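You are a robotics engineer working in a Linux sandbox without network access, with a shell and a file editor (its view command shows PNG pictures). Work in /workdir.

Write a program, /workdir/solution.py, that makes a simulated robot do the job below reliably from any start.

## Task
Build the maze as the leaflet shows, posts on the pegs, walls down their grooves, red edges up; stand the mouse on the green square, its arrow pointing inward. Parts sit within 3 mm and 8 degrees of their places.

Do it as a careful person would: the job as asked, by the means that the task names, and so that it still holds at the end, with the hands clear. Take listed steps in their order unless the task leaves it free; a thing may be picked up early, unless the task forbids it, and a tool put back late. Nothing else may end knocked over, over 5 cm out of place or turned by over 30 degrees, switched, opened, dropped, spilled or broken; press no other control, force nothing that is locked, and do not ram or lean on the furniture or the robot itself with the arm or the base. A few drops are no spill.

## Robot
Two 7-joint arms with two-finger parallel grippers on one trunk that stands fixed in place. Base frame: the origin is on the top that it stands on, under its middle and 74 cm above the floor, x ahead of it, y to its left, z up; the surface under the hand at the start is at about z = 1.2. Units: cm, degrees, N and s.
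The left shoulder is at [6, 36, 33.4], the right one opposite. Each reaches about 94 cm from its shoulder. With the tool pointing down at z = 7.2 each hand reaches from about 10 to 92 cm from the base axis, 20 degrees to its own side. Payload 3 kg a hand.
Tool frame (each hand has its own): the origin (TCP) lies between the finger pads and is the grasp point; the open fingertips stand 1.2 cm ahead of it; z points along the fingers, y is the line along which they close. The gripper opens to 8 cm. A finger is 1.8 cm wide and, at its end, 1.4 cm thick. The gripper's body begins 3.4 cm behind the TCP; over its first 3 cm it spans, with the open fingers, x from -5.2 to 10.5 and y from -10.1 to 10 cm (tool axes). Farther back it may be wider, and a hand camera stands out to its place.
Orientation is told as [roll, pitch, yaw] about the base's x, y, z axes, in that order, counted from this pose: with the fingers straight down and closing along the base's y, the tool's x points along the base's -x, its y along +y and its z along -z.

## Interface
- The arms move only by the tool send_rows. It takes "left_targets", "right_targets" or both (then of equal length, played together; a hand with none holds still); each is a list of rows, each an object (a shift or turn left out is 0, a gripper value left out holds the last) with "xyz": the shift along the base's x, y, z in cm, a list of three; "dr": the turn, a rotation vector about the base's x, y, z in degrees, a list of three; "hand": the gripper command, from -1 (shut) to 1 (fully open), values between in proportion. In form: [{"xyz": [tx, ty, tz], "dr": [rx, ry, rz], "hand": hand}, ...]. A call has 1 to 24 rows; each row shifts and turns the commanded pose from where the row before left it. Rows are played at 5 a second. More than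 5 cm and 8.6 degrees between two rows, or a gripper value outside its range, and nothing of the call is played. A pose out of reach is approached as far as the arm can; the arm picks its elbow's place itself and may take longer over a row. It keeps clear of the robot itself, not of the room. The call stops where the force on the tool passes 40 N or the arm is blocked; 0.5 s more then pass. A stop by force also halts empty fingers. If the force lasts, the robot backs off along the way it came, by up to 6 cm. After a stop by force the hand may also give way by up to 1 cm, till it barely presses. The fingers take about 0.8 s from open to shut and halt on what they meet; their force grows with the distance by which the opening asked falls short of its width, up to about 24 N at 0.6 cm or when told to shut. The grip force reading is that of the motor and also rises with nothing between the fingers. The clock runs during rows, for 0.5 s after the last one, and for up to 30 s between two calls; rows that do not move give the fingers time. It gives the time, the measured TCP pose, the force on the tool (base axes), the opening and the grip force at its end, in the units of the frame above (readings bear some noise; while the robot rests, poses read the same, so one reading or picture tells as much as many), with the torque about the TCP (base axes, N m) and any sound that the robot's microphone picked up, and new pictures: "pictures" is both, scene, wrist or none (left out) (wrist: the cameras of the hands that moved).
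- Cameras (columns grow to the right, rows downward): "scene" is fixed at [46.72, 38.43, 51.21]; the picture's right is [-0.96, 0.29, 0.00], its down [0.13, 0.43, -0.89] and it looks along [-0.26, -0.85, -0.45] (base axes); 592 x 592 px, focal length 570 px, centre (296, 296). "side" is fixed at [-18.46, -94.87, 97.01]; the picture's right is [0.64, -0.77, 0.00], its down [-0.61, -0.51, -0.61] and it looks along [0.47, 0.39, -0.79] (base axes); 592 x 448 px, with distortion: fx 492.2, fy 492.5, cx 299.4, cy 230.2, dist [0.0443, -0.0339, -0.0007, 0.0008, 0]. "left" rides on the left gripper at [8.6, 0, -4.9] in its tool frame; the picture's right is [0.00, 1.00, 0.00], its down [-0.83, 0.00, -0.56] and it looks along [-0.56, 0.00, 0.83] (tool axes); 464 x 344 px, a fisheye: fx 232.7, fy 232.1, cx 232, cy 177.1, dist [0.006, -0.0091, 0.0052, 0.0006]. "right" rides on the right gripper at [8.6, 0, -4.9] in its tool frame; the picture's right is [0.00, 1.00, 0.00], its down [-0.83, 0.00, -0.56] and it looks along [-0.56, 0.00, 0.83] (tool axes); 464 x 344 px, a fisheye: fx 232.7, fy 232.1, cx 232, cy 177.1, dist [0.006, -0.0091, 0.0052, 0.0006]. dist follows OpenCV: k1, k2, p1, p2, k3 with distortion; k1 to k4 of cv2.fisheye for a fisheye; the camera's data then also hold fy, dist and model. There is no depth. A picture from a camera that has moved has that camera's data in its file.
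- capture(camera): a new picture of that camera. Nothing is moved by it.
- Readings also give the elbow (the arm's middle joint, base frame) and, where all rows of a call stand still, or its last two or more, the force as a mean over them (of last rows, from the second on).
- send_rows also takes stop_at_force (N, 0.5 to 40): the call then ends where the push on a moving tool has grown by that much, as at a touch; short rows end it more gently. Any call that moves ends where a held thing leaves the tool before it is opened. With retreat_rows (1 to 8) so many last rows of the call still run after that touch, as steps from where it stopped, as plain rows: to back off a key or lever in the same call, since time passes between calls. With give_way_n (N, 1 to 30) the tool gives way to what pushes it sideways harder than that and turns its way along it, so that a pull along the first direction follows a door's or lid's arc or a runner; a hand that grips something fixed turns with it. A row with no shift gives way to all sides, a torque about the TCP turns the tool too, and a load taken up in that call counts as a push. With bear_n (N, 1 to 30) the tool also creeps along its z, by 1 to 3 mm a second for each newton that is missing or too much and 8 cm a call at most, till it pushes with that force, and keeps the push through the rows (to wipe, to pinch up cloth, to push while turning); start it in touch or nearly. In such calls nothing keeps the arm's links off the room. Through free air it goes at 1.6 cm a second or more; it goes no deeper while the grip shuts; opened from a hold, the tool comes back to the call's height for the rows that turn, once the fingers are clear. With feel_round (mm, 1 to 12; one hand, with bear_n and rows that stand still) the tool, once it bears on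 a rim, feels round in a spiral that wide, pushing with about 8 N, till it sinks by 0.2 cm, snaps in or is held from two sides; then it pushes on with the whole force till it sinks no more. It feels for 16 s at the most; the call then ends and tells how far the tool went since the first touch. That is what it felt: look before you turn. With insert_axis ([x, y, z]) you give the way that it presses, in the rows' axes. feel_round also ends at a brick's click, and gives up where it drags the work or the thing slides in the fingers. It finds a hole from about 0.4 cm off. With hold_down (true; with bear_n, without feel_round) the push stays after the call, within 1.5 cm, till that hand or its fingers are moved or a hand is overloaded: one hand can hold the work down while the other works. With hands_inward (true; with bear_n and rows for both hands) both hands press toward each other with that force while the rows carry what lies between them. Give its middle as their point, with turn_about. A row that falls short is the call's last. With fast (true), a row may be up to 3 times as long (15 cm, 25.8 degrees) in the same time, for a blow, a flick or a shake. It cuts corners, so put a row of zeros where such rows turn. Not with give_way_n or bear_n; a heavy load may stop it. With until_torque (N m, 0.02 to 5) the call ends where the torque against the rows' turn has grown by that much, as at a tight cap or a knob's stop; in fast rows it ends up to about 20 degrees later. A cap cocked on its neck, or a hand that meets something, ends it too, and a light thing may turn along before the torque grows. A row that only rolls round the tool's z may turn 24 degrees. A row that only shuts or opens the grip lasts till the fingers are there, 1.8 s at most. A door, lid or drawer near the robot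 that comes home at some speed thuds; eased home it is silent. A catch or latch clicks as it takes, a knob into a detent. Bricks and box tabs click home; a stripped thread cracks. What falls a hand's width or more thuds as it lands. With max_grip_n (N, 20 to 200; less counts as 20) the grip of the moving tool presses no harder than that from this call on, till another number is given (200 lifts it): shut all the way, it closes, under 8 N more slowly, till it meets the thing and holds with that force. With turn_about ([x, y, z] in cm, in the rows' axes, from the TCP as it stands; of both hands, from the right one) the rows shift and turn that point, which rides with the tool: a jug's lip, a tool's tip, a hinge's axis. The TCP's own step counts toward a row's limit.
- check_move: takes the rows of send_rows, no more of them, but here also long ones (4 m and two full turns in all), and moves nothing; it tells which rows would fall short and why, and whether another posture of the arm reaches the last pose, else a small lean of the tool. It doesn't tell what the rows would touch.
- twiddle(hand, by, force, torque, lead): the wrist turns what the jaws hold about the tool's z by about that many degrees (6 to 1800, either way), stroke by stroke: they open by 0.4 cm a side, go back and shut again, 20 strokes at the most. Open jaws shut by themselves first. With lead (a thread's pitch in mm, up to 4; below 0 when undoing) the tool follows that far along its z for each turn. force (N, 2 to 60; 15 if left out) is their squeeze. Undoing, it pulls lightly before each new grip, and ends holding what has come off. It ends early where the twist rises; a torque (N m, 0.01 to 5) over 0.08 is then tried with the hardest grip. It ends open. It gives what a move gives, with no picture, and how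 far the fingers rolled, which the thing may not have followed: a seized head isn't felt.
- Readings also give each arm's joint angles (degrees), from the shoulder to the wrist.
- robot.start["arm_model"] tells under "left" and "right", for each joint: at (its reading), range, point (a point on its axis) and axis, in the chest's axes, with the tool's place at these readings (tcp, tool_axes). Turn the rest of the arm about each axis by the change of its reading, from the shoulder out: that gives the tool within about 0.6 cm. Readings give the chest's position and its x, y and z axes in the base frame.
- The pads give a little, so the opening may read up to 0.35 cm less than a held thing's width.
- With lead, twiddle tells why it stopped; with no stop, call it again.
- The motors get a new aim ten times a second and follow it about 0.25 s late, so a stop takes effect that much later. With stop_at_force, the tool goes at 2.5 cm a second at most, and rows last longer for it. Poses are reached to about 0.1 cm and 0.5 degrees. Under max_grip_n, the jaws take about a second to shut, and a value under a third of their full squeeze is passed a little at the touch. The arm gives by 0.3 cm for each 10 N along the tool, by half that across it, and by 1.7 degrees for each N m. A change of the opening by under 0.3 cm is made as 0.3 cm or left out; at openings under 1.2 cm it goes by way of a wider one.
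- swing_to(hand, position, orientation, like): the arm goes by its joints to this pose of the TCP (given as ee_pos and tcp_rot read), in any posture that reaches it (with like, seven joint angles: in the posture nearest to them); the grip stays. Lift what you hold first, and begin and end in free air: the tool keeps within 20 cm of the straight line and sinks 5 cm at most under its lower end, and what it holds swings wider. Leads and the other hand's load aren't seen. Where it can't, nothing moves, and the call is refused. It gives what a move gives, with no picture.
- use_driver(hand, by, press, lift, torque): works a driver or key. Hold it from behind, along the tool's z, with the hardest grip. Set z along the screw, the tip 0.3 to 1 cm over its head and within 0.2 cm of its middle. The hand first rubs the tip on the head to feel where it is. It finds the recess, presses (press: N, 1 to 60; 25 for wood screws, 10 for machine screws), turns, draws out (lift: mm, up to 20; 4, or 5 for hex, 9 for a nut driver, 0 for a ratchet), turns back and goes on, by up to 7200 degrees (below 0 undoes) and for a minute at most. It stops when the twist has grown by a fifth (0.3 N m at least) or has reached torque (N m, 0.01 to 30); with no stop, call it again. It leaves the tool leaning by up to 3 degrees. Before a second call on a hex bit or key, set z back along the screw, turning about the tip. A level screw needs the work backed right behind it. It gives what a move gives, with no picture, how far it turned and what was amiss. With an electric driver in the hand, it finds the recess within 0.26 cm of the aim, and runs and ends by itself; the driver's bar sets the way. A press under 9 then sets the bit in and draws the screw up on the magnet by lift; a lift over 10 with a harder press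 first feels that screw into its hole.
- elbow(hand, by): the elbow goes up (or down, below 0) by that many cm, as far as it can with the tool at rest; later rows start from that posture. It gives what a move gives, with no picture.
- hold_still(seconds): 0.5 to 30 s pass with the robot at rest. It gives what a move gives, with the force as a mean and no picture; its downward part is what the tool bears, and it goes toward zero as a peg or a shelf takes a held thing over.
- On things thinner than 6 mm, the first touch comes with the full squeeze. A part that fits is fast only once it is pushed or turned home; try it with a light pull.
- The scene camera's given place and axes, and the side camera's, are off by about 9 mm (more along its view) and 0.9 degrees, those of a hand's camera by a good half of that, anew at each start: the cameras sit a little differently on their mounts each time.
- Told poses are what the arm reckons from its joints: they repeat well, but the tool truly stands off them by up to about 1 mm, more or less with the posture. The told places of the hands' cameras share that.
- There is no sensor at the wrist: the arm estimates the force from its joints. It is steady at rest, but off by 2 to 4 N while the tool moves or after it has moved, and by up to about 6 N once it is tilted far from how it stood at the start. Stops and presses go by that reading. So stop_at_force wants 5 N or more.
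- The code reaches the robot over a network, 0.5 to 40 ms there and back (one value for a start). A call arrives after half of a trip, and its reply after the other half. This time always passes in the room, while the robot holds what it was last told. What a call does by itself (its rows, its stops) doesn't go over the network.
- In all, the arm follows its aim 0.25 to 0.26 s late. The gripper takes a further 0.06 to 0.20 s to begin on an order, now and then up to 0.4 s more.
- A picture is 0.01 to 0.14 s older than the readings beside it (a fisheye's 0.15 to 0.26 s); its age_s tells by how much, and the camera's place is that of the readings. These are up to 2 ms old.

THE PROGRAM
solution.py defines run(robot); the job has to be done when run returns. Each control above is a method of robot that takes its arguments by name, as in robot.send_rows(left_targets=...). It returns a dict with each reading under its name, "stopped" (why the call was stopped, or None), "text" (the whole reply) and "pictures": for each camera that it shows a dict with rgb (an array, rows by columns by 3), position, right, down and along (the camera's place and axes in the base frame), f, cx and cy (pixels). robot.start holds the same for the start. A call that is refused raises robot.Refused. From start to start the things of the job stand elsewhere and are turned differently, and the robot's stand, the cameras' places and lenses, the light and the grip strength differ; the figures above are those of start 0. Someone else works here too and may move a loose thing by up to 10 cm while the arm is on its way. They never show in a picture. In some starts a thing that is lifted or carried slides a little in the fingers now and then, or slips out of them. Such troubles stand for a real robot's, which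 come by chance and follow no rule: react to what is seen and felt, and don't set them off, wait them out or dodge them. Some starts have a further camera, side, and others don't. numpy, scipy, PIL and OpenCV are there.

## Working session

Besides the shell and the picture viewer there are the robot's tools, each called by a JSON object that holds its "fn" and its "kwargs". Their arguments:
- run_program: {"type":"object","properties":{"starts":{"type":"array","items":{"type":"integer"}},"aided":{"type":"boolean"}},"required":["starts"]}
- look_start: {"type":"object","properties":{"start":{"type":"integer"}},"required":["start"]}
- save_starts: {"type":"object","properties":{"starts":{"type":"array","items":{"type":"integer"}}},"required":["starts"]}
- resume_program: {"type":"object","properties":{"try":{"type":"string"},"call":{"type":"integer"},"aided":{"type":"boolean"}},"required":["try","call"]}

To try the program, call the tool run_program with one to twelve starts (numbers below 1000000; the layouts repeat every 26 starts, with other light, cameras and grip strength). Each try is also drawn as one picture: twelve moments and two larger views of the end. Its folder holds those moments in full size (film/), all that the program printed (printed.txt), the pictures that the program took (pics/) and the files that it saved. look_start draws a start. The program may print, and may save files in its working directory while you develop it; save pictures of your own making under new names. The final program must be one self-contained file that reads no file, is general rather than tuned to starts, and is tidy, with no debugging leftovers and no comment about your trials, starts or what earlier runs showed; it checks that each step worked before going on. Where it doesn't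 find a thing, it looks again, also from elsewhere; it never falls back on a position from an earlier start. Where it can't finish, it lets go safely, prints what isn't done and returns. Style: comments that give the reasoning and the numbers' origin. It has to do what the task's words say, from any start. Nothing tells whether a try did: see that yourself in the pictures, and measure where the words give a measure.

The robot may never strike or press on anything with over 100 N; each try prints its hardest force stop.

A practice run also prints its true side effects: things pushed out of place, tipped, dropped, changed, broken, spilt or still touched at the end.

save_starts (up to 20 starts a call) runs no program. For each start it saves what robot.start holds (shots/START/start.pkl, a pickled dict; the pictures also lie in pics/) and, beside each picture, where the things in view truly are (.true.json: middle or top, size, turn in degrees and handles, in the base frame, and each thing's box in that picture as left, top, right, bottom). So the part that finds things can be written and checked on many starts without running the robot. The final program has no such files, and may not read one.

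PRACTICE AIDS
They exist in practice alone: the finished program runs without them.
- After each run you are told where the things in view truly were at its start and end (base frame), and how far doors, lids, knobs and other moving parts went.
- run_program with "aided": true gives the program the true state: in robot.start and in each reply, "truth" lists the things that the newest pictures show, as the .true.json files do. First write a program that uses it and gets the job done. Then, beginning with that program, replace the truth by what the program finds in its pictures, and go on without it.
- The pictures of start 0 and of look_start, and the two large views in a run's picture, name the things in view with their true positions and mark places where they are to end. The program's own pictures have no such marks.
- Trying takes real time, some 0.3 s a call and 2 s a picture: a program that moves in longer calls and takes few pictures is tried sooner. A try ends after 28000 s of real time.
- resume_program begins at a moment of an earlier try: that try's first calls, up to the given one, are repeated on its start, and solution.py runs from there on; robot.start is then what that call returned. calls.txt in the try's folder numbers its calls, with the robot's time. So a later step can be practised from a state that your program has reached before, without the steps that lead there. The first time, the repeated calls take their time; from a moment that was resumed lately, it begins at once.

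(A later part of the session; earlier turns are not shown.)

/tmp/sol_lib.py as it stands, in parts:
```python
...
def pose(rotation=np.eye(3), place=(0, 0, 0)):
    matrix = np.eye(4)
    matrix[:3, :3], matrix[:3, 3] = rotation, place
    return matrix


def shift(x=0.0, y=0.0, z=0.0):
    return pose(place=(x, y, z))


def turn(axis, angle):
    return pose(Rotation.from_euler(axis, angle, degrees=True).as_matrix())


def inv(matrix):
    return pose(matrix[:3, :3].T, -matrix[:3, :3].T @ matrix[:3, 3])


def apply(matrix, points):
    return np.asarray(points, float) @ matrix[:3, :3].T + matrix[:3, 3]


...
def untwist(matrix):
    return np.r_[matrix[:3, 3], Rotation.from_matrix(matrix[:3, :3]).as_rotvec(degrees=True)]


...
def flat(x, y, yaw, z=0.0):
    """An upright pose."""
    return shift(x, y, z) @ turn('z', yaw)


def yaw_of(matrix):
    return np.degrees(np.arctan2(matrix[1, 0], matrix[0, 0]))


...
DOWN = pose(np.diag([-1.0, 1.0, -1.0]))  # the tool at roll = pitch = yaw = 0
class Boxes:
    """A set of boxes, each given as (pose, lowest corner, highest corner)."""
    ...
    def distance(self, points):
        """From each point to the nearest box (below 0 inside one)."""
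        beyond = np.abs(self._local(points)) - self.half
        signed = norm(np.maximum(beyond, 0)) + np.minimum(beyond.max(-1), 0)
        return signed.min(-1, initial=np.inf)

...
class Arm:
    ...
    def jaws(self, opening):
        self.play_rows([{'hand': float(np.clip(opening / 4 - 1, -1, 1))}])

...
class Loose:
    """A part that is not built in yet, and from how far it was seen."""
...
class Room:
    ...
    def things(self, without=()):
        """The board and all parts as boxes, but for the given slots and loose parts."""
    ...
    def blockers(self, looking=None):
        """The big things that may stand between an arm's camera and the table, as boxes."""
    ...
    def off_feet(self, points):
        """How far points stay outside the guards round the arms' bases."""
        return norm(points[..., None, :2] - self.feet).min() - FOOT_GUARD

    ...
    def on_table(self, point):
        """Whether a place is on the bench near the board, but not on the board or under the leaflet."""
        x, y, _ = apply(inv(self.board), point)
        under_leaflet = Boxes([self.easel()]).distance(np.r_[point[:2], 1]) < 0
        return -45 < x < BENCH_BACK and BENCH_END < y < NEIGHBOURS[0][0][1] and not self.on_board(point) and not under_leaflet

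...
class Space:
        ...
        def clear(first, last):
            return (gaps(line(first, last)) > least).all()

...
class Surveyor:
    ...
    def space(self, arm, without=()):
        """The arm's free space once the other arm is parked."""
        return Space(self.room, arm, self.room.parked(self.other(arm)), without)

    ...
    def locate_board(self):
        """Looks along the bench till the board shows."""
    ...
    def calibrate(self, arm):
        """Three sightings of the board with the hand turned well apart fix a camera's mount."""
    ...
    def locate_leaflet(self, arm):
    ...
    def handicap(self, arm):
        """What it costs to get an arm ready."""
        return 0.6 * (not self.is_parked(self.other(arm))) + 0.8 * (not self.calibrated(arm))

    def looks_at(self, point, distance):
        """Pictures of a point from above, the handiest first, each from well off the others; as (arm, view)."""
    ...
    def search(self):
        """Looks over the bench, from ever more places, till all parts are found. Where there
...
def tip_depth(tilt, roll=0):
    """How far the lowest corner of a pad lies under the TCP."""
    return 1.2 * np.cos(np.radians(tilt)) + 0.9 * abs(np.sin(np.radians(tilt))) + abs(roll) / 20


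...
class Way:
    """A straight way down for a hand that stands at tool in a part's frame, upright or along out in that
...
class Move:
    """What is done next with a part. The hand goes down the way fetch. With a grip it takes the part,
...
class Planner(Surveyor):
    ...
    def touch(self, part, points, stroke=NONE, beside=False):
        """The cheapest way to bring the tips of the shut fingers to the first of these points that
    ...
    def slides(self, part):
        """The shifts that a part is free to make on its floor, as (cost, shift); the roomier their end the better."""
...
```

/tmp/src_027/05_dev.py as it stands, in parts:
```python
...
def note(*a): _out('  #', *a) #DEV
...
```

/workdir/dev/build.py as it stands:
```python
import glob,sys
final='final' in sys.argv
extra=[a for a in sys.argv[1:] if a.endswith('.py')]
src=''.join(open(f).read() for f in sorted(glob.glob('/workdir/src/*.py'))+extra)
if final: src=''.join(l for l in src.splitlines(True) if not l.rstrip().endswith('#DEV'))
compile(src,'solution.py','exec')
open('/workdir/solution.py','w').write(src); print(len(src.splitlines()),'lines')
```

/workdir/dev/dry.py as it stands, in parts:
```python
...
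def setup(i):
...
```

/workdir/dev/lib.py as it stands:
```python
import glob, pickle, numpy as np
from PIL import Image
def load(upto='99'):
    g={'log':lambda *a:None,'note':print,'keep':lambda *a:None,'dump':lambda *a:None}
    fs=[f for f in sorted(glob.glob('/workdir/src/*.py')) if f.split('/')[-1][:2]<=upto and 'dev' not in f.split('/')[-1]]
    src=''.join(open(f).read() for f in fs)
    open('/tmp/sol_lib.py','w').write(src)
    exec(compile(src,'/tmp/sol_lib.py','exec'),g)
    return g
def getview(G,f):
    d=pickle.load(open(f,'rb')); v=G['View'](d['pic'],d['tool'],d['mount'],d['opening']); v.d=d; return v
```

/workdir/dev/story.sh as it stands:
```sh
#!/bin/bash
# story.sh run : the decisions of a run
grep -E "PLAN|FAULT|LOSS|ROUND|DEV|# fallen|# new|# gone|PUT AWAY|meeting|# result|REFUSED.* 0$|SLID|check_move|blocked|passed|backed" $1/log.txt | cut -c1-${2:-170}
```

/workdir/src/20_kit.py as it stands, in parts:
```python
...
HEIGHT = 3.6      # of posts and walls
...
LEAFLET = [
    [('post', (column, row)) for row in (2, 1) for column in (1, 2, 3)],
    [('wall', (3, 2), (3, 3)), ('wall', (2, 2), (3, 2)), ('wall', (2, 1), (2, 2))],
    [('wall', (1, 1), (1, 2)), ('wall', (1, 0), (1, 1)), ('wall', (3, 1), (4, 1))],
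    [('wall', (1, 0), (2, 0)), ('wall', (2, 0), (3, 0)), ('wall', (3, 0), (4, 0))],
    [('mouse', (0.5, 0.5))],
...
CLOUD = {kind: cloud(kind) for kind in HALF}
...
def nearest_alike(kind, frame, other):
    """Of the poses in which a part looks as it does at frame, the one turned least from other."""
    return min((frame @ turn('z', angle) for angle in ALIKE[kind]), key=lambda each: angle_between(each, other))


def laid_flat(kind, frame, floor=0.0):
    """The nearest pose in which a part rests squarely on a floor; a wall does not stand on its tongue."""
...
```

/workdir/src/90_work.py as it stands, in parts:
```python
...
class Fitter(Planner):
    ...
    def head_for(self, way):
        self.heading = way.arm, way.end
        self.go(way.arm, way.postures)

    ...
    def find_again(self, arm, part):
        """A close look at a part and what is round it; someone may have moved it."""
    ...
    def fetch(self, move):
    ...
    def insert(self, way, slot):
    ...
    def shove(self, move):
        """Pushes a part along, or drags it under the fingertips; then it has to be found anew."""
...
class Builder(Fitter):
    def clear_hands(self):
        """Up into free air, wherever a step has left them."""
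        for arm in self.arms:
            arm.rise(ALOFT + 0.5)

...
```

```bash
cd /workdir; ls runs | tr '\n' ' '; echo; bash dev/story.sh runs/027_start97 200 | grep -v "# result" | head -80; cat dev/feas.py | head -60
```

```text
002_start1 004_start0 005_start0 006_start0 007_start21 007_start4 007_start6 008_start0 008_start12 008_start21 008_start25 008_start6 008_start9 009_start12 009_start21 009_start4 009_start6 010_start6 011_start6 012_start19 013_start12 013_start21 013_start3 013_start4 014_start21 015_start6 016_start3 017_start9 018_start9 019_start9 020_start26 020_start28 020_start42 020_start43 021_start0 021_start21 022_start9 023_start54 023_start57 023_start62 023_start63 023_start66 023_start68 023_start71 023_start75 024_start68 025_start57 026_start68 027_start100 027_start102 027_start78 027_start79 027_start81 027_start83 027_start85 027_start86 027_start94 027_start96 027_start97 027_start99 028_start75 029_start0 030_start0 031_start94 032_start81 
  # new mouse [ 12.7 -59.    0. ] 86
  # new post [21.3 -4.   0. ] 120
  # new post [ 17.7 -13.1   0. ] 163
  # new post [ 10.6 -15.    0. ] 137
  # new wall [ 18.9 -31.7  -0. ] 71
  # new wall [ 49.3 -59.9  -0. ] 85
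  # new wall [ 34.  -63.5  -0. ] 35
  # new post [ 18.3 -61.4   0. ] 113
  # new wall [26.  17.2 -0. ] 130
  # new wall [ 4.1  6.9 -0. ] 2
  # new wall [30.  -0.6 -0. ] 56
  # new wall [41.5  5.3 -0. ] 34
  # new post [ 36.4 -76.3   0. ] 102
  # new wall [ 20.7 -68.   -0. ] 175
  # new post [ 24.4 -73.3  -0. ] 11
  # new wall [51.4 -1.1 -0. ] 51
  # PLAN ('post', (3, 1)) right post [ 24.4 -73.3   1.8] ([0.0, 0.0, 2.8], [0.0, 1.0, 0.0], 24, 0, 0) 1.4 direct short 0.0
  # PLAN ('post', (2, 1)) right post [21.2 -4.3  1.8] ([0.0, 0.0, 2.8], [0.0, 1.0, 0.0], 24, 0, 0) 1.33 direct short 0.0
  # PLAN ('post', (1, 1)) right post [ 36.4 -76.3   1.8] ([0.0, 0.0, 2.8], [0.0, 1.0, 0.0], -10, 0, 0) 1.0 direct short 0.0
  # blocked [ 0.011 -0.025  2.006]
  # PLAN ('post', (3, 2)) right post [ 18.4 -61.3   1.8] ([0.0, 0.0, 2.8], [0.0, 1.0, 0.0], 24, 0, 0) 1.24 direct short 0.0
  # PLAN ('post', (2, 2)) right post [ 17.6 -13.1   1.8] ([0.0, 0.0, 2.8], [0.0, 1.0, 0.0], 24, 0, 0) 1.44 direct short 0.0
  # PLAN ('post', (1, 2)) left post [ 10.6 -15.1   1.8] ([0.0, 0.0, 2.8], [0.0, 1.0, 0.0], 0, 0, 0) 1.83 direct short 0.0
  # PLAN ('wall', (2, 1), (2, 2)) left wall [41.5  5.3  1.8] ([0.0, 0.0, 2.8], [0.0, 1.0, 0.0], 0, 0, 0) 0.35 direct short 0.0
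  # PLAN ('wall', (2, 2), (3, 2)) left wall [30.  -0.5  1.8] ([0.0, 0.0, 2.8], [0.0, 1.0, 0.0], 0, 0, 0) 0.52 direct short 0.0
  # PLAN ('wall', (3, 2), (3, 3)) right wall [26.  17.2  1.8] ([0.0, 0.0, 2.8], [0.0, 1.0, 0.0], 0, 0, 0) 0.99 direct short 0.0
  # PLAN ('wall', (3, 1), (4, 1)) right wall [51.4 -1.   1.8] ([0.0, 0.0, 2.8], [0.0, 1.0, 0.0], 24, 0, 0) 1.81 direct short 0.0
  # PLAN ('wall', (1, 0), (1, 1)) right wall [ 49.3 -59.9   1.8] ([0.0, 0.0, 2.8], [0.0, 1.0, 0.0], 24, 0, 0) 1.38 direct short 0.0
  # PLAN ('wall', (1, 1), (1, 2)) right wall [ 34.  -63.6   1.8] ([0.0, 0.0, 2.8], [0.0, 1.0, 0.0], 0, 0, 0) 0.59 direct short 0.0
  # PLAN ('wall', (2, 0), (3, 0)) right wall [ 18.9 -31.8   1.8] ([-1.8, 0.0, 2.8], [0.0, 1.0, 0.0], -10, 0, -13) 6.2 relay
  # REFUSED swing right [13.0, 4.0, 24.0, 165.0, 152.0, -20.0, 0.0] [4.0, 5.0, 34.0, 165.0, 162.0, -21.0, -3.0] [ 19.5 -30.1   9.3] [   0.  -10. -122.] 0
  # check_move: right hand would fall short: row 1 (row 1: the arm would meet the robot's body; short by 2.0 cm and 0.0 degrees; no clear posture reaches the last pose from here; it does with the tool
  # FAULT the wall cannot be taken as planned
  # PLAN ('wall', (2, 0), (3, 0)) right wall [ 18.9 -31.9   1.8] ([-1.8, 0.0, 2.8], [0.0, 1.0, 0.0], -10, 0, -13) 9.2 relay
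  # REFUSED swing right [10.0, 5.0, 26.0, 165.0, 164.0, -21.0, -7.0] [7.0, 5.0, 30.0, 165.0, 163.0, -21.0, -5.0] [ 19.6 -30.2   9.3] [  -0.  -10. -122.] 0
  # REFUSED swing right [10.0, 5.0, 26.0, 165.0, 164.0, -21.0, -7.0] [8.0, 5.0, 28.0, 165.0, 164.0, -21.0, -6.0] [ 19.6 -30.2   9.3] [  -0.  -10. -122.] 0
  # REFUSED swing right [10.0, 5.0, 26.0, 165.0, 164.0, -21.0, -7.0] [7.0, 5.0, 30.0, 165.0, 163.0, -21.0, -5.0] [ 19.6 -30.2   9.3] [  -0.  -10. -122.] 0
  # REFUSED swing right [10.0, 5.0, 26.0, 165.0, 164.0, -21.0, -7.0] [7.0, 5.0, 30.0, 165.0, 163.0, -21.0, -5.0] [ 19.6 -30.2   9.3] [  -0.  -10. -122.] 0
  # REFUSED swing right [10.0, 5.0, 26.0, 165.0, 164.0, -21.0, -7.0] [3.0, 5.0, 34.0, 165.0, 162.0, -21.0, -3.0] [ 19.6 -30.2   9.3] [  -0.  -10. -122.] 0
  # check_move: right hand would fall short: row 1 (row 1: the arm would meet the robot's body; short by 6.4 cm and 0.0 degrees; no clear posture reaches the last pose from here; it does with the tool
  # FAULT the wall cannot be taken as planned
  # PLAN ('wall', (2, 0), (3, 0)) right wall [ 20.7 -68.    1.8] ([3.9, 0.0, 3.0], [0.0, 1.0, 0.0], 60, 0, 0) 6.68 direct short 2.0
  # PLAN ('wall', (3, 0), (4, 0)) right wall [4.1 6.9 1.8] ([3.9, 0.0, 3.0], [0.0, 1.0, 0.0], 60, 0, 0) 6.21 direct short 2.0
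  # held [-0.44  0.06 -0.34  0.01  5.72  0.33] 0.75 0.93 SLID
  # gone wall [ 22.1 -42.9   4.7]
  # REFUSED swing right [69.0, -25.0, -69.0, 168.0, 131.0, -31.0, 24.0] [71.0, -25.0, -69.0, 168.0, 131.0, -31.0, 18.0] [ 24.8 -40.9  12.6] [  -1.    0. -150.] 0
  # fallen wall [ 22.13 -43.85   4.99] [0.54 0.02 0.84] area 10.0 shares [0.71, 0.19, 0.45, 0.19]
  # PLAN ('wall', (3, 0), (4, 0)) right wall [ 22.1 -43.8   5. ] ([4.4, 0.0, 1.9], [0.0, 1.0, 0.0], 36, 0, 0) 5.59 relay
  # PUT AWAY right wall
  # meeting cost 3.0200560894089303
  # PUT AWAY left wall
  # PLAN ('wall', (3, 0), (4, 0)) right wall [44.5 15.5  1.8] ([1.8, 0.0, 2.8], [0.0, 1.0, 0.0], 12, 0, 0) 4.7 direct short 0.0
  # PLAN ('wall', (1, 0), (2, 0)) left wall [ 18.9 -31.9   1.8] ('DRAG', array([1.6, 4.7, 0. ]), array([ 19.7, -28.4,   5. ,   3.3,  19.8, -18.9])) 5.59 relay
  # REFUSED swing left [26.0, 52.0, 52.0, 91.0, -30.0, 66.0, 67.0] [32.0, 58.0, 55.0, 89.0, -30.0, 66.0, 72.0] [ 19.7 -28.4  11.5] [ -0.  20. -19.] 0
  # gone wall [ 18.9 -31.9   1.8]
  # fallen wall [ 18.07 -30.24   0.4 ] [-0.01 -1.   -0.05] area 21.9 shares [0.54, 0.59, 0.7, 0.54]
  # NO PLAN [('mouse', array([ 12.6, -59. ,   1.1])), ('wall', array([ 18.1, -30.2,   0.4]))]
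  # gone wall [ 18.1 -30.2   0.4]
  # fallen wall [ 18.07 -30.24   0.38] [-0.01 -1.   -0.05] area 21.4 shares [0.58, 0.6, 0.72, 0.5]
  # NO PLAN [('mouse', array([ 12.6, -59. ,   1.1])), ('wall', array([ 18.1, -30.2,   0.4]))]
  # gone wall [ 18.1 -30.2   0.4]
  # fallen wall [ 18.08 -30.22   0.4 ] [-0.   -1.   -0.05] area 21.8 shares [0.54, 0.6, 0.71, 0.54]
  # NO PLAN [('mouse', array([ 12.6, -59. ,   1.1])), ('wall', array([ 18.1, -30.2,   0.4]))]
  # gone wall [ 18.1 -30.2   0.4]
import sys; sys.path.insert(0,'dev')
from lib import *; from truth import *
import time
G=load('80'); globals().update(G)
class Rb:
    def hold_still(self,seconds): return self.start
    def capture(self,camera): return self.start
def world(i):
    r=Rb(); r.start=pickle.load(open(f'shots/{i}/start.pkl','rb'))
    P=Planner(r); room=P.room
    room.board=flat(36.45,YC[i]+0.4,0); room.leaflet=room.board@shift(18,1)
    room.loose=[Loose(k,flat(x,y,a+(90 if k=='mouse' else 0))) for k,x,y,a in things(i)]
    return P
def G2(kind,level):
    out=[]
    tilts=[(0,12,24,-10),(0,12,24,36,48,60,-10,-22),(0,20,40,55,-15,-25)][level]
    offs=[0] if kind!='wall' else [(0,1.8,-1.8),(0,1.8,-1.8,3,-3,3.9,-3.9),(0,3.3,-3.3)][level]
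    mis=[(0,0)] if level<2 else [(r,y) for r in (0,15,-15,26,-26) for y in (0,20,-20,40,-40,60,-60)]
    for t in tilts:
        for o in offs:
            for r,y in mis:
                out.append((abs(t)/40+abs(o)/4+abs(r)/15+abs(y)/20,(t,o,r,y),shift(o,0,2.8+max(t-40,0)/100 if kind!='mouse' else 2.35)@turn('z',y)@turn('x',r)@turn('y',t)@DOWN))
    return sorted(out,key=lambda g:g[0])
WID={'post':1.6,'wall':1.0,'mouse':2.6}
def best(P,kind,frame,level,without,lifts=(0,3,6.5),op=1.0):
    b=(np.inf,)
    for arm in P.arms:
        if norm(frame[:2,3]-arm.shoulder[:2])>100: continue
        sp=P.space(arm,without)
        for c,name,g in G2(kind,level):
            if c>b[0]: break
            for fl in {'post':(0,90,180,270),'wall':(0,180),'mouse':(0,90,180,270)}[kind]:
                shape=np.vstack([HAND,finger_balls((4.6 if kind=='mouse' and fl in (0,180) else WID[kind])+op+(abs(name[3])/20+abs(name[2])/20))])
                t=frame@(shift(-1.47) if kind=='mouse' else np.eye(4))@turn('z',fl)@g
                cc,Q=sp.descent([shift(z=h)@t for h in lifts],shape)
                if cc+c<b[0]: b=(round(float(cc+c),2),arm.side,name,fl,Q[0].round().astype(int).tolist())
    return b
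if __name__=='__main__':
    t0=time.time()
    for i in map(int,sys.argv[1:]):
        P=world(i); room=P.room
        todo=list(room.loose)
        for level in (0,0,0,1,1,2,2):
            for p in list(todo):
                b=best(P,p.kind,p.frame,level,p)
                if b[0]<np.inf:
                    todo.remove(p); room.loose.remove(p)
                    if level>0: print(i,p.kind,p.frame[:2,3],round(yaw_of(p.frame)),'level',level,b,flush=True)
        for p in todo: print(i,p.kind,p.frame[:2,3],round(yaw_of(p.frame)),'INFEASIBLE',flush=True)
    print(time.time()-t0)
```

```bash
cd /workdir; export OMP_NUM_THREADS=1; python dev/build.py; timeout 500 python dev/dry.py 19 16 2>&1 | cut -c1-220
```

```text
2265 lines
19 ('wall', (2, 0), (3, 0)) right wall [4.  6.9] ([3.9, 0.0, 3.0], [0.0, 1.0, 0.0], 60, 0, 0) 7.2 direct short 2.0
19 ('wall', (3, 0), (4, 0)) right wall [51.3 -1.1] ([3.0, 0.0, 2.8], [0.0, 1.0, 0.0], 36, 0, 0) 5.8 direct short 1.4
19 ('wall', (1, 0), (2, 0)) DRAG left wall [ 18.8 -31.9] [-0.7 12.   0. ] [ 19.5 -30.    5.1  -1.2  40.    3.4] 12.8
19 ('wall', (1, 0), (2, 0)) left wall [ 18.1 -19.9] ([0.0, 0.0, 2.8], [0.0, 1.0, 0.0], 0, 0, -3) 0.9 relay [40. 15.]
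19 ('mouse', (0.5, 0.5)) right mouse [ 12.5 -59.1] ([-1.5, 0.0, 2.3], [-1.0, 0.0, 0.0], 12, 0, 0) 3.0 direct short 0.0
19 carries 18 cpu 106
16 ('post', (2, 2)) left post [12.3 -3.7] ([0.0, 0.0, 2.9], [0.0, 1.0, 0.0], 48, 0, -10) 2.7 relay [32. 33.]
16 ('wall', (1, 0), (2, 0)) left wall [ 6.5 15.3] ([3.9, 0.0, 3.0], [0.0, 1.0, 0.0], 60, 0, 0) 6.7 direct short 2.0
16 ('wall', (2, 0), (3, 0)) DRAG left wall [16.8 35. ] [1.1 7.9 0. ] [ 17.8  38.8   5.  -11.5  59.2  19.9] 6.5
16 carries 18 cpu 96
```

```bash
cd /workdir; cat dev/x12.py | head -50; cat dev/build.py; cat dev/truth.py | head -30; ls dev
```

```text
_DROPS=[0,0]; _insert=Fitter.insert
def _dropping(self, way, slot):
    if _DROPS[0] >= _DROPS[1]:
        return _insert(self, way, slot)
    _DROPS[0]+=1; arm=way.arm
    dice=np.random.default_rng(int(abs(self.room.board[1,3])*1000)+_DROPS[0])
    for _ in range(200):
        p=apply(self.room.board,(dice.uniform(-14,6),dice.uniform(-10,32),dice.uniform(11,15)))
        t=pose(place=p)@turn('z',dice.uniform(-180,180))@turn('y',dice.uniform(0,70))@turn('x',dice.uniform(-35,35))@DOWN
        cost,postures=self.space(arm).descent([t],arm.shape(),1.0)
        if cost<2.5: break
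    self.go(arm,postures)
    held,arm.held=arm.held,None
    note('DEV DROP',held.kind,arm.tool[:3,3].round(1))
    arm.play_rows([{'hand':1.0}]*3)
    raise Slipped(held.kind,arm.tool@held.frame)
Fitter.insert=_dropping
def _build(self):
    self.clear_hands()
    arm = self.locate_board()
    self.room.built = [s for step in LEAFLET[:4] for s in step]
    self.calibrate(arm)
    self.locate_leaflet(arm)
    self.hints.append(self.room.board[:3,3]+(0,25,0))
    self.search()
    slot=LEAFLET[4][0]
    for k in range(8):
        note('ROUND',k)
        self.fill(slot)
        if k<7:
            self.room.built.remove(slot)
            part=Loose('mouse',self.room.board@seat(slot)@turn('z',0)); part.presses=5
            part.frame=self.room.board@seat(slot)
            self.room.loose.append(part)
            _DROPS[1]+=1
Builder.build = _build
import glob,sys
final='final' in sys.argv
extra=[a for a in sys.argv[1:] if a.endswith('.py')]
src=''.join(open(f).read() for f in sorted(glob.glob('/workdir/src/*.py'))+extra)
if final: src=''.join(l for l in src.splitlines(True) if not l.rstrip().endswith('#DEV'))
compile(src,'solution.py','exec')
open('/workdir/solution.py','w').write(src); print(len(src.splitlines()),'lines')
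import numpy as np, glob, json
YC={0:-49,1:-39,2:-29,3:-39,4:-19,5:-29,6:1,7:-29,8:-39,9:1,10:-49,11:1,12:-29,13:-19,14:-39,15:-29,16:1,17:-19,18:-49,19:-29,20:-39,21:-49,22:-29,23:1,24:-39,25:-19}
def things(i):
    Tt={}
    for f in glob.glob(f'/workdir/shots/{i%26}/pics/*.true.json'):
        for t in json.load(open(f))['things']: Tt[(t['name'],tuple(t['centre']))]=t
    return [(t['name'].split()[1],t['centre'][0],t['centre'][1],t['yaw']) for t in Tt.values()]
base.py
brief.sh
build.py
cam.py
col.py
dry.py
feas.py
geo.py
geo2.py
geo3.py
hard.py
kin.py
leaf.py
lib.py
montage.py
mouse_ba.py
o1.py
o2.py
o3.py
o4.py
res.py
show.py
src_v1
src_v2
story.sh
sub.py
t1.py
t10.py
t11.py
t12.py
t13.py
t14.py
t15.py
t16.py
t17.py
t18.py
t19.py
t2.py
t20.py
t21.py
t22.py
t23.py
t24.py
t25.py
t26.py
t3.py
t4.py
t5.py
t6.py
t7.py
t8.py
t9.py
truth.py
x1.py
x10.py
x11.py
x12.py
x2.py
x3.py
x4.py
x5.py
x6.py
x7.py
x8.py
x9.py
```

```bash
cd /workdir; cat > dev/x13.py <<'EOF'

_COND=[('drag',0,0,20),('drag',20,3.6,0),('drag',40,3.6,20),('drag',40,2,20),('drag',40,0,0),('drag',60,3.6,0),('drag',40,-3.6,0),('drag',20,3.6,-20),
       ('drag',0,3.6,45),('drag',40,3.6,-45),('push',20,2.6,0),('push',40,2.6,15),('drag',40,3.6,-20),('drag',40,2,-20),('drag',40,0,10),('drag',40,-2,0),('drag',20,2,20),('drag',60,3.6,20),('push',0,2.6,0),('drag',40,0,-10)]
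def _build(self):
    arm = self.locate_board()
    self.calibrate(arm)
    self.locate_leaflet(arm)
    self.search()
    room=self.room
    k0={-49:0,-39:7,-19:14}.get(round(room.board[1,3]-0.4),0)
    done=0
    for k in range(k0,k0+7):
        mode,tilt,off,ang=_COND[k%len(_COND)]
        best=Move()
        for part in [p for p in room.loose if p.kind=='wall' and p.standing]:
            around=Boxes(room.things([part])+room.blockers())
            for flip in (0,180):
                fr=part.frame@turn('z',flip)
                slide=apply(turn('z',yaw_of(fr)+ang),8*X)
                pts=apply(fr,CLOUD['wall'][::5])
                if min(around.distance(pts+s*slide).min() for s in (0,0.5,1,1.2))<1.5 or not room.on_table(part.middle+slide): continue
                point=apply(fr,(off,0,HEIGHT)) if mode=='drag' else apply(fr,(-4.25-2.1,0,off))
                for a in self.arms:
                    for side in (90,-90):
                        short=(1.2*np.sin(np.radians(tilt))-0.9*np.cos(np.radians(tilt)))*(tilt>0)
                        tool=shift(short,0,tip_depth(tilt))@turn('y',tilt)@DOWN
                        if side==-90 and tilt: continue
                        ways=[Way(self.space(a,[part]),flat(*(point+s*slide)[:2],yaw_of(fr)+side,point[2]),tool,0) for s in (0,0.5,1)]
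                        c=max(w.cost for w in ways)+self.handicap(a)
                        if c<best.cost: best=Move(c,part,ways[0],stroke=slide,beside=mode=='push'); best.fr=fr
        if not best.part: note('EXP none',k); continue
        part=best.part; arm=best.fetch.arm
        self.calibrate(arm); self.clear_hands()
        arm.jaws(2); self.head_for(best.fetch); old=part.frame.copy(); self.find_again(arm,part)
        d=part.frame@inv(old); best.fetch.end=d@best.fetch.end; fr=d@best.fr
        try:
            self.shove(best)
        except Failed as e: note('EXP fault',e)
        self.clear_hands(); self.hints=[]
        room.mishaps.clear()
        before=list(room.loose)
        for _ in itertools.islice(self.looks_at(fr[:3,3]+best.stroke,26),1): pass
        new=[p for p in room.loose if p not in before and p.kind=='wall']
        note('EXP',_COND[k%len(_COND)],arm.side,'asked',apply(turn('z',ang),8*X).round(1),'got',[untwist(inv(fr)@nearest_alike('wall',p.frame,fr)).round(1) for p in new])
        if not new: room.loose.append(Loose('wall',laid_flat('wall',pose(place=best.stroke/2)@fr@turn('x',90))))
Builder.build = _build
EOF
python dev/build.py dev/x13.py
```

```text
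2311 lines
```

{"fn": "run_program", "kwargs": {"starts": [0,3,4]}}

```text
start 0: the program ran to its end; ended at 204 s after 137 calls; force stops 2, the hardest at 40 N; side effects: none; picture: runs/033_start0/film.png
truly, at the start (base frame, cm): maze post middle [51.6, -80.0, 1.8], turned -19.0 degrees; maze post middle [30.4, -25.6, 1.8], turned -57.0 degrees; maze post middle [20.8, -73.6, 1.8], turned 103.0 degrees; maze post middle [54.2, -19.0, 1.8], turned 35.0 degrees; maze post middle [46.2, -94.4, 1.8], turned 18.0 degrees; maze post middle [50.4, -22.0, 1.8], turned 39.0 degrees; maze wall middle [6.1, -19.0, 1.8], turned 135.0 degrees; maze wall middle [48.0, -73.2, 1.8], turned 56.0 degrees; maze wall middle [17.7, -8.3, 1.8], turned -4.0 degrees; maze wall middle [13.3, -65.3, 1.8], turned 90.0 degrees; maze wall middle [17.5, -24.5, 1.8], turned 141.0 degrees; maze wall middle [18.6, -88.2, 1.8], turned -62.0 degrees; maze wall middle [30.4, -7.7, 1.8], turned -13.0 degrees; maze wall middle [31.6, -79.3, 1.8], turned -105.0 degrees; maze wall middle [34.8, -14.9, 1.8], turned 140.0 degrees; robot mouse middle [7.3, -73.3, 1.1], turned -149.0 degrees
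truly, at the end (base frame, cm): maze post middle [51.6, -80.0, 1.8], turned -19.0 degrees; maze post middle [30.4, -25.6, 1.8], turned -57.0 degrees; maze post middle [20.8, -73.6, 1.8], turned 103.0 degrees; maze post middle [54.2, -19.0, 1.8], turned 35.0 degrees; maze post middle [46.2, -94.4, 1.8], turned 18.0 degrees; maze post middle [50.4, -22.0, 1.8], turned 39.0 degrees; maze wall middle [6.1, -19.0, 1.8], turned 135.0 degrees; maze wall middle [48.0, -73.2, 1.8], turned 56.0 degrees; maze wall middle [17.7, -8.3, 1.8], turned -4.0 degrees; maze wall middle [13.3, -65.3, 1.8], turned 90.0 degrees; maze wall middle [17.5, -24.5, 1.8], turned 141.0 degrees; maze wall middle [18.4, -88.7, 1.8], turned -65.0 degrees; maze wall middle [30.4, -7.7, 1.8], turned -13.0 degrees; maze wall middle [30.0, -95.9, 1.8], turned -105.0 degrees; maze wall middle [34.8, -14.9, 1.8], turned 140.0 degrees; robot mouse middle [7.3, -73.3, 1.1], turned -149.0 degrees

start 3: the program ran to its end; ended at 201 s after 135 calls; force stops 2, the hardest at 40 N; side effects: none; picture: runs/033_start3/film.png
truly, at the start (base frame, cm): maze post middle [41.2, -63.4, 1.8], turned -50.0 degrees; maze post middle [24.4, -12.2, 1.8], turned -148.0 degrees; maze post middle [39.3, -68.0, 1.8], turned 151.0 degrees; maze post middle [15.4, -2.8, 1.8], turned 150.0 degrees; maze post middle [18.8, -60.3, 1.8], turned -123.0 degrees; maze post middle [35.0, 5.9, 1.8], turned -99.0 degrees; maze wall middle [64.6, -8.7, 1.8], turned 9.0 degrees; maze wall middle [39.0, -77.2, 1.8], turned -3.0 degrees; maze wall middle [49.6, 2.2, 1.8], turned 49.0 degrees; maze wall middle [13.1, -73.1, 1.8], turned 48.0 degrees; maze wall middle [57.9, -17.7, 1.8], turned 27.0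 degrees; maze wall middle [53.0, -72.4, 1.8], turned -102.0 degrees; maze wall middle [17.2, -20.8, 1.8], turned -122.0 degrees; maze wall middle [32.3, -86.3, 1.8], turned 27.0 degrees; maze wall middle [25.3, 0.9, 1.8], turned 28.0 degrees; robot mouse middle [21.3, -66.8, 1.1], turned -81.0 degrees
truly, at the end (base frame, cm): maze post middle [41.2, -63.4, 1.8], turned -50.0 degrees; maze post middle [24.4, -12.2, 1.8], turned -148.0 degrees; maze post middle [39.3, -68.0, 1.8], turned 151.0 degrees; maze post middle [15.4, -2.8, 1.8], turned 150.0 degrees; maze post middle [18.8, -60.3, 1.8], turned -123.0 degrees; maze post middle [35.0, 5.9, 1.8], turned -99.0 degrees; maze wall middle [64.6, -8.7, 1.8], turned 9.0 degrees; maze wall middle [28.6, -75.3, 1.8], turned -4.0 degrees; maze wall middle [49.0, 11.0, 0.5], turned 60.0 degrees; maze wall middle [8.8, -78.2, 1.8], turned 42.0 degrees; maze wall middle [57.9, -17.7, 1.8], turned 27.0 degrees; maze wall middle [53.0, -72.4, 1.8], turned -102.0 degrees; maze wall middle [17.2, -20.8, 1.8], turned -122.0 degrees; maze wall middle [32.3, -86.3, 1.8], turned 27.0 degrees; maze wall middle [25.3, 0.9, 1.8], turned 28.0 degrees; robot mouse middle [21.3, -66.8, 1.1], turned -81.0 degrees

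start 4: the program ran to its end; ended at 216 s after 143 calls; force stops 0; side effects: none; picture: runs/033_start4/film.png
truly, at the start (base frame, cm): maze post middle [26.9, -58.7, 1.8], turned -43.0 degrees; maze post middle [24.6, 12.3, 1.8], turned 84.0 degrees; maze post middle [36.4, -62.6, 1.8], turned 163.0 degrees; maze post middle [15.6, 24.4, 1.8], turned 121.0 degrees; maze post middle [29.5, -54.2, 1.8], turned -23.0 degrees; maze post middle [21.1, 23.0, 1.8], turned -140.0 degrees; maze wall middle [16.7, -11.8, 1.8], turned -177.0 degrees; maze wall middle [41.0, -45.6, 1.8], turned -167.0 degrees; maze wall middle [38.2, 9.9, 1.8], turned -151.0 degrees; maze wall middle [43.4, -55.6, 1.8], turned -121.0 degrees; maze wall middle [34.5, 22.1, 1.8], turned -142.0 degrees; maze wall middle [26.6, -50.5, 1.8], turned -173.0 degrees; maze wall middle [47.1, 18.4, 1.8], turned -87.0 degrees; maze wall middle [48.8, -66.2, 1.8], turned -170.0 degrees; maze wall middle [14.7, 1.8, 1.8], turned -85.0 degrees; robot mouse middle [57.9, -44.4, 1.1], turned 101.0 degrees
truly, at the end (base frame, cm): maze post middle [26.9, -58.7, 1.8], turned -43.0 degrees; maze post middle [24.6, 12.3, 1.8], turned 84.0 degrees; maze post middle [36.4, -62.6, 1.8], turned 163.0 degrees; maze post middle [15.6, 24.4, 1.8], turned 121.0 degrees; maze post middle [29.5, -54.2, 1.8], turned -23.0 degrees; maze post middle [21.1, 23.0, 1.8], turned -140.0 degrees; maze wall middle [16.7, -11.8, 1.8], turned -177.0 degrees; maze wall middle [41.0, -45.6, 1.8], turned -167.0 degrees; maze wall middle [51.1, 18.2, 1.8], turned -151.0 degrees; maze wall middle [43.4, -55.6, 1.8], turned -121.0 degrees; maze wall middle [38.5, 28.7, 1.8], turned -142.0 degrees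; maze wall middle [26.6, -50.5, 1.8], turned -173.0 degrees; maze wall middle [45.7, 26.1, 1.8], turned -87.0 degrees; maze wall middle [47.7, -63.0, 0.5], turned 157.0 degrees; maze wall middle [14.7, 1.8, 1.8], turned -85.0 degrees; robot mouse middle [57.9, -44.4, 1.1], turned 101.0 degrees
```

```bash
cd /workdir; grep -h -E "EXP|STOP" runs/033_start*/log.txt | cut -c1-330
```

```text
    68.7 r rows [18.61, -88.24, 4.85] [0.0, -0.1, 27.4] F[1.5, -0.5, -2.0] w0.0 g18.2 j[-70, 28, -6, 128, 7, 24, -109] STOP stopped in row 10 (right hand): the force on the tool changed by as much as was asked; the commanded pose now lies on the row's line, as far along as the tool got
    73.3 r rows [23.59, -92.7, 4.83] [0.0, 0.0, 27.4] F[0.0, 1.9, -0.1] w0.0 g0.0 j[-67, 34, -6, 116, 7, 30, -105] STOP stopped in row 21 (right hand): the force on the tool passed its limit at 40 N (the readings are from after the stop); the commanded pose is now the measured one
  # EXP ('drag', 0, 0, 20) right asked [7.5 2.7 0. ] got [array([6.3, 2.1, 0. , 0. , 0. , 0. ])]
    89.5 r rows [30.31, -82.72, 5.08] [-0.1, 19.9, -15.3] F[-0.9, 0.2, 0.3] w0.0 g19.2 j[-46, 31, -14, 120, -9, 44, -36] STOP stopped in row 9 (right hand): the force on the tool changed by as much as was asked; the commanded pose now lies on the row's line, as far along as the tool got
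    91.8 r rows [30.12, -83.94, 5.05] [0.2, 19.7, -15.1] F[-0.1, 0.4, 0.0] w1.01 g0.2 j[-47, 33, -14, 118, -9, 45, -37] STOP stopped in row 10 (right hand): the force on the tool passed its limit at 40 N (the readings are from after the stop); the commanded pose is now the measured one
  # EXP ('drag', 20, 3.6, 0) right asked [8. 0. 0.] got [array([ 1.4,  0.1,  0. ,  0. , -0. ,  0.2])]
    106.5 r rows [30.55, -84.24, 5.12] [-0.1, 40.1, -14.8] F[-1.1, -1.2, 0.3] w0.0 g18.9 j[-41, 42, -16, 102, -16, 69, -31] STOP stopped in row 8 (right hand): the force on the tool changed by as much as was asked; the commanded pose now lies on the row's line, as far along as the tool got
  # EXP ('drag', 40, 3.6, 20) right asked [7.5 2.7 0. ] got [array([ 7.3,  2.5, -0. ,  0. , -0. , -0. ])]
    127.5 r rows [22.3, -91.07, 5.12] [0.1, 39.9, -152.5] F[1.5, 0.6, -1.7] w0.0 g18.8 j[-63, 42, -22, 106, 58, 68, 31] STOP stopped in row 8 (right hand): the force on the tool changed by as much as was asked; the commanded pose now lies on the row's line, as far along as the tool got
  # EXP ('drag', 40, 2, 20) right asked [7.5 2.7 0. ] got [array([ 7.3,  2.5, -0. ,  0. , -0. , -0.8])]
    150.0 r rows [17.9, -87.44, 5.14] [-0.2, 39.8, 26.8] F[1.0, -0.6, -0.7] w0.0 g18.7 j[-45, 32, -25, 128, -55, 34, -43] STOP stopped in row 8 (right hand): the force on the tool changed by as much as was asked; the commanded pose now lies on the row's line, as far along as the tool got
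  # EXP ('drag', 40, 0, 0) right asked [8. 0. 0.] got [array([ 7.7, -0.2,  0. ,  0. ,  0. ,  0.1])]
    171.4 r rows [18.8, -91.65, 4.98] [-0.2, 60.0, -152.6] F[2.8, 0.6, -0.9] w0.0 g18.8 j[-87, 49, -6, 96, 54, 84, 29] STOP stopped in row 9 (right hand): the force on the tool changed by as much as was asked; the commanded pose now lies on the row's line, as far along as the tool got
  # EXP ('drag', 60, 3.6, 0) right asked [8. 0. 0.] got [array([ 6.3, -0.3, -0. ,  0. , -0. , -1.9])]
    193.3 r rows [32.97, -85.06, 5.13] [-0.4, 40.0, -15.2] F[0.8, -0.8, -0.4] w0.0 g18.8 j[-51, 44, -3, 96, -23, 74, -26] STOP stopped in row 9 (right hand): the force on the tool changed by as much as was asked; the commanded pose now lies on the row's line, as far along as the tool got
  # EXP ('drag', 40, -3.6, 0) right asked [8. 0. 0.] got [array([ 7.7, -0. , -0. ,  0. ,  0. , -0.1])]
    57.8 r rows [52.09, 4.82, 5.08] [0.0, 19.9, 139.6] F[0.0, 0.4, 0.3] w0.0 g27.2 j[25, 39, 20, 109, -52, 43, -57] STOP stopped in row 9 (right hand): the force on the tool changed by as much as was asked; the commanded pose now lies on the row's line, as far along as the tool got
    60.4 r rows [53.97, 5.97, 5.08] [0.1, 19.8, 139.6] F[-0.9, 0.7, -1.0] w0.0 g0.0 j[26, 42, 20, 104, -50, 45, -59] STOP stopped in row 11 (right hand): the force on the tool passed its limit at 40 N (the readings are from after the stop); the commanded pose is now the measured one
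  # EXP ('drag', 20, 3.6, -20) right asked [ 7.5 -2.7  0. ] got [array([ 2. , -0.7, -0. ,  0. , -0. , -0.1])]
    79.6 r rows [53.74, 6.18, 4.83] [-0.3, 0.0, -40.8] F[0.2, -0.6, -0.2] w0.0 g28.6 j[40, 40, 1, 106, -1, 35, 83] STOP stopped in row 9 (right hand): the force on the tool changed by as much as was asked; the commanded pose now lies on the row's line, as far along as the tool got
  # EXP ('drag', 0, 3.6, 45) right asked [5.7 5.7 0. ] got [array([ 5.6,  5. , -0. , -0. , -0. ,  1. ])]
    101.0 r rows [49.06, 8.06, 5.1] [-0.4, 40.0, -39.8] F[-1.7, -0.1, -0.2] w0.0 g28.5 j[22, 44, 17, 102, 34, 53, 50] STOP stopped in row 8 (right hand): the force on the tool changed by as much as was asked; the commanded pose now lies on the row's line, as far along as the tool got
  # EXP ('drag', 40, 3.6, -45) right asked [ 5.7 -5.7  0. ] got []
  # EXP ('push', 20, 2.6, 0) right asked [8. 0. 0.] got [array([ 7.3,  0. ,  0. ,  0. ,  0. , -0.3])]
  # EXP ('push', 40, 2.6, 15) right asked [7.7 2.1 0. ] got [array([ 6.6,  0.2,  0. , -0. ,  0. , -5.3])]
    168.7 r rows [28.15, -76.81, 5.13] [0.0, 39.9, -93.5] F[-0.1, -1.1, 1.8] w0.0 g28.7 j[-45, 37, -24, 114, 31, 74, 5] STOP stopped in row 8 (right hand): the force on the tool changed by as much as was asked; the commanded pose now lies on the row's line, as far along as the tool got
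  # EXP ('drag', 40, 3.6, -20) right asked [ 7.5 -2.7  0. ] got [array([ 7.3, -2.7, -0. ,  0. , -0. , -0.3])]
    191.1 r rows [26.67, -73.67, 5.11] [0.0, 40.1, 86.4] F[-2.2, 2.8, -1.2] w0.0 g28.8 j[-37, 19, -21, 146, -132, 23, -12] STOP stopped in row 8 (right hand): the force on the tool changed by as much as was asked; the commanded pose now lies on the row's line, as far along as the tool got
    194.5 r rows [30.45, -75.32, 5.12] [0.0, 40.2, 86.4] F[-1.8, 1.9, -1.6] w0.0 g0.0 j[-35, 22, -20, 140, -124, 22, -17] STOP stopped in row 15 (right hand): the force on the tool passed its limit at 40 N (the readings are from after the stop); the commanded pose is now the measured one
  # EXP ('drag', 40, 2, -20) right asked [ 7.5 -2.7  0. ] got [array([ 4. , -1.4, -0. ,  0. ,  0. , -0.3])]
    68.1 r rows [46.88, 18.54, 5.1] [-0.1, 40.1, -176.7] F[-0.6, 2.2, 1.1] w0.0 g19.6 j[53, 43, 4, 102, -80, 33, -59] STOP stopped in row 10 (right hand): the force on the tool changed by as much as was asked; the commanded pose now lies on the row's line, as far along as the tool got
  # EXP ('drag', 40, 0, 10) right asked [7.9 1.4 0. ] got [array([ 7.8,  1. ,  0. , -0. , -0. ,  0.4])]
    88.9 r rows [36.46, 9.15, 5.1] [0.4, 40.1, 119.8] F[-0.4, 0.0, 2.1] w0.0 g22.7 j[58, 39, 8, 107, -40, 68, -28] STOP stopped in row 8 (right hand): the force on the tool changed by as much as was asked; the commanded pose now lies on the row's line, as far along as the tool got
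  # EXP ('drag', 40, -2, 0) right asked [8. 0. 0.] got [array([ 7.6, -0.2,  0. , -0. ,  0. , -0.2])]
    109.2 r rows [46.87, 14.27, 5.05] [0.0, 19.8, 119.6] F[0.7, 0.7, 2.4] w0.0 g22.9 j[46, 45, 11, 94, -32, 54, -44] STOP stopped in row 9 (right hand): the force on the tool changed by as much as was asked; the commanded pose now lies on the row's line, as far along as the tool got
  # EXP ('drag', 20, 2, 20) right asked [7.5 2.7 0. ] got [array([ 7.4,  2.4,  0. ,  0. , -0. , -0. ])]
    133.8 r rows [52.25, -64.91, 4.97] [0.1, 59.9, 100.4] F[0.4, 0.0, 1.3] w0.0 g22.9 j[14, 38, -36, 128, -102, 34, -15] STOP stopped in row 9 (right hand): the force on the tool changed by as much as was asked; the commanded pose now lies on the row's line, as far along as the tool got
  # EXP ('drag', 60, 3.6, 20) right asked [7.5 2.7 0. ] got []
  # EXP ('push', 0, 2.6, 0) right asked [8. 0. 0.] got [array([ 7.2,  0.1,  0. , -0. ,  0. , -0.2])]
    181.2 r rows [43.75, 15.95, 5.11] [-0.5, 40.0, 118.7] F[-0.6, -0.3, 0.7] w0.0 g22.2 j[58, 52, 6, 82, -38, 75, -36] STOP stopped in row 9 (right hand): the force on the tool changed by as much as was asked; the commanded pose now lies on the row's line, as far along as the tool got
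  # EXP ('drag', 40, 0, -10) right asked [ 7.9 -1.4  0. ] got [array([ 7.5, -1.4,  0. ,  0. , -0. ,  0. ])]
    202.6 r rows [34.46, 22.24, 4.83] [0.0, 0.2, 129.1] F[0.1, -0.5, 2.3] w0.0 g23.1 j[43, 44, 22, 102, -25, 39, -50] STOP stopped in row 8 (right hand): the force on the tool changed by as much as was asked; the commanded pose now lies on the row's line, as far along as the tool got
  # EXP ('drag', 0, 0, 20) right asked [7.5 2.7 0. ] got [array([ 7.3,  2.6, -0. ,  0. ,  0. , -0.5])]
```

```bash
cd /workdir; export OMP_NUM_THREADS=1; python dev/build.py >/dev/null; cat > /tmp/h1.py <<'EOF'
import sys; sys.path.insert(0,'dev')
from dry import *
P=setup(19); room=P.room
room.loose=[p for p in room.loose if p.kind=='mouse']
room.built=[s for st in LEAFLET[:4] for s in st if s!=('wall',(1,0),(2,0))]
fr=laid_flat('wall',flat(18.07,-30.24,-107,0.5)@turn('x',-90)@shift(z=-1.8))
part=Loose('wall',fr); room.loose.append(part); print(part.middle, room.off_feet(apply(fr,CLOUD['wall'])))
t=time.time(); S=P.slides(part); print([(round(c,1),s.round(1)[:2].tolist()) for c,s in S[:12]],time.time()-t)
points=apply(part.frame,CLOUD['wall'])
for x in (0,2,-2,3.6,-3.6):
  for z in (0.6,1.8,3.0):
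    top=apply(part.frame,(x,0,z)); top[2]=1.0
    m=P.touch(part,[top]); print(x,z,top.round(1),m.cost,m.part and (m.fetch.arm.side,untwist(m.fetch.end@DOWN).round(0)))
EOF
timeout 550 python /tmp/h1.py
```

```text
[ 18.07 -30.24   0.5 ] -0.16298892648367058
[(np.float64(-4.7), [-1.2, 11.9]), (np.float64(-2.6), [-0.8, 8.0]), (np.float64(-2.4), [-0.5, 5.0]), (np.float64(-2.4), [2.3, 7.7]), (np.float64(-2.3), [2.6, 1.4]), (np.float64(-2.3), [1.5, 4.8]), (np.float64(-2.2), [0.9, 2.9]), (np.float64(-2.2), [2.3, -1.9]), (np.float64(-2.1), [1.5, 0.1]), (np.float64(-2.1), [1.9, 2.3]), (np.float64(-2.1), [1.4, -0.4]), (np.float64(-2.0), [1.3, 0.7])] 5.510379314422607
0 0.6 [ 16.9 -29.9   1. ] inf None
0 1.8 [ 18.1 -30.2   1. ] inf None
0 3.0 [ 19.2 -30.6   1. ] inf None
2 0.6 [ 16.3 -31.8   1. ] inf None
2 1.8 [ 17.5 -32.2   1. ] inf None
2 3.0 [ 18.6 -32.5   1. ] inf None
-2 0.6 [ 17.5 -28.    1. ] inf None
-2 1.8 [ 18.7 -28.3   1. ] inf None
-2 3.0 [ 19.8 -28.7   1. ] inf None
3.6 0.6 [ 15.9 -33.3   1. ] inf None
3.6 1.8 [ 17.  -33.7   1. ] inf None
3.6 3.0 [ 18.2 -34.    1. ] inf None
-3.6 0.6 [ 18.  -26.4   1. ] 4.270735489069025 ('right', array([ 18., -26.,   2., -31.,  31.,  86.]))
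-3.6 1.8 [ 19.1 -26.8   1. ] 3.8353796635154676 ('right', array([ 19., -26.,   2., -39.,  39.,  84.]))
-3.6 3.0 [ 20.3 -27.1   1. ] inf None
```

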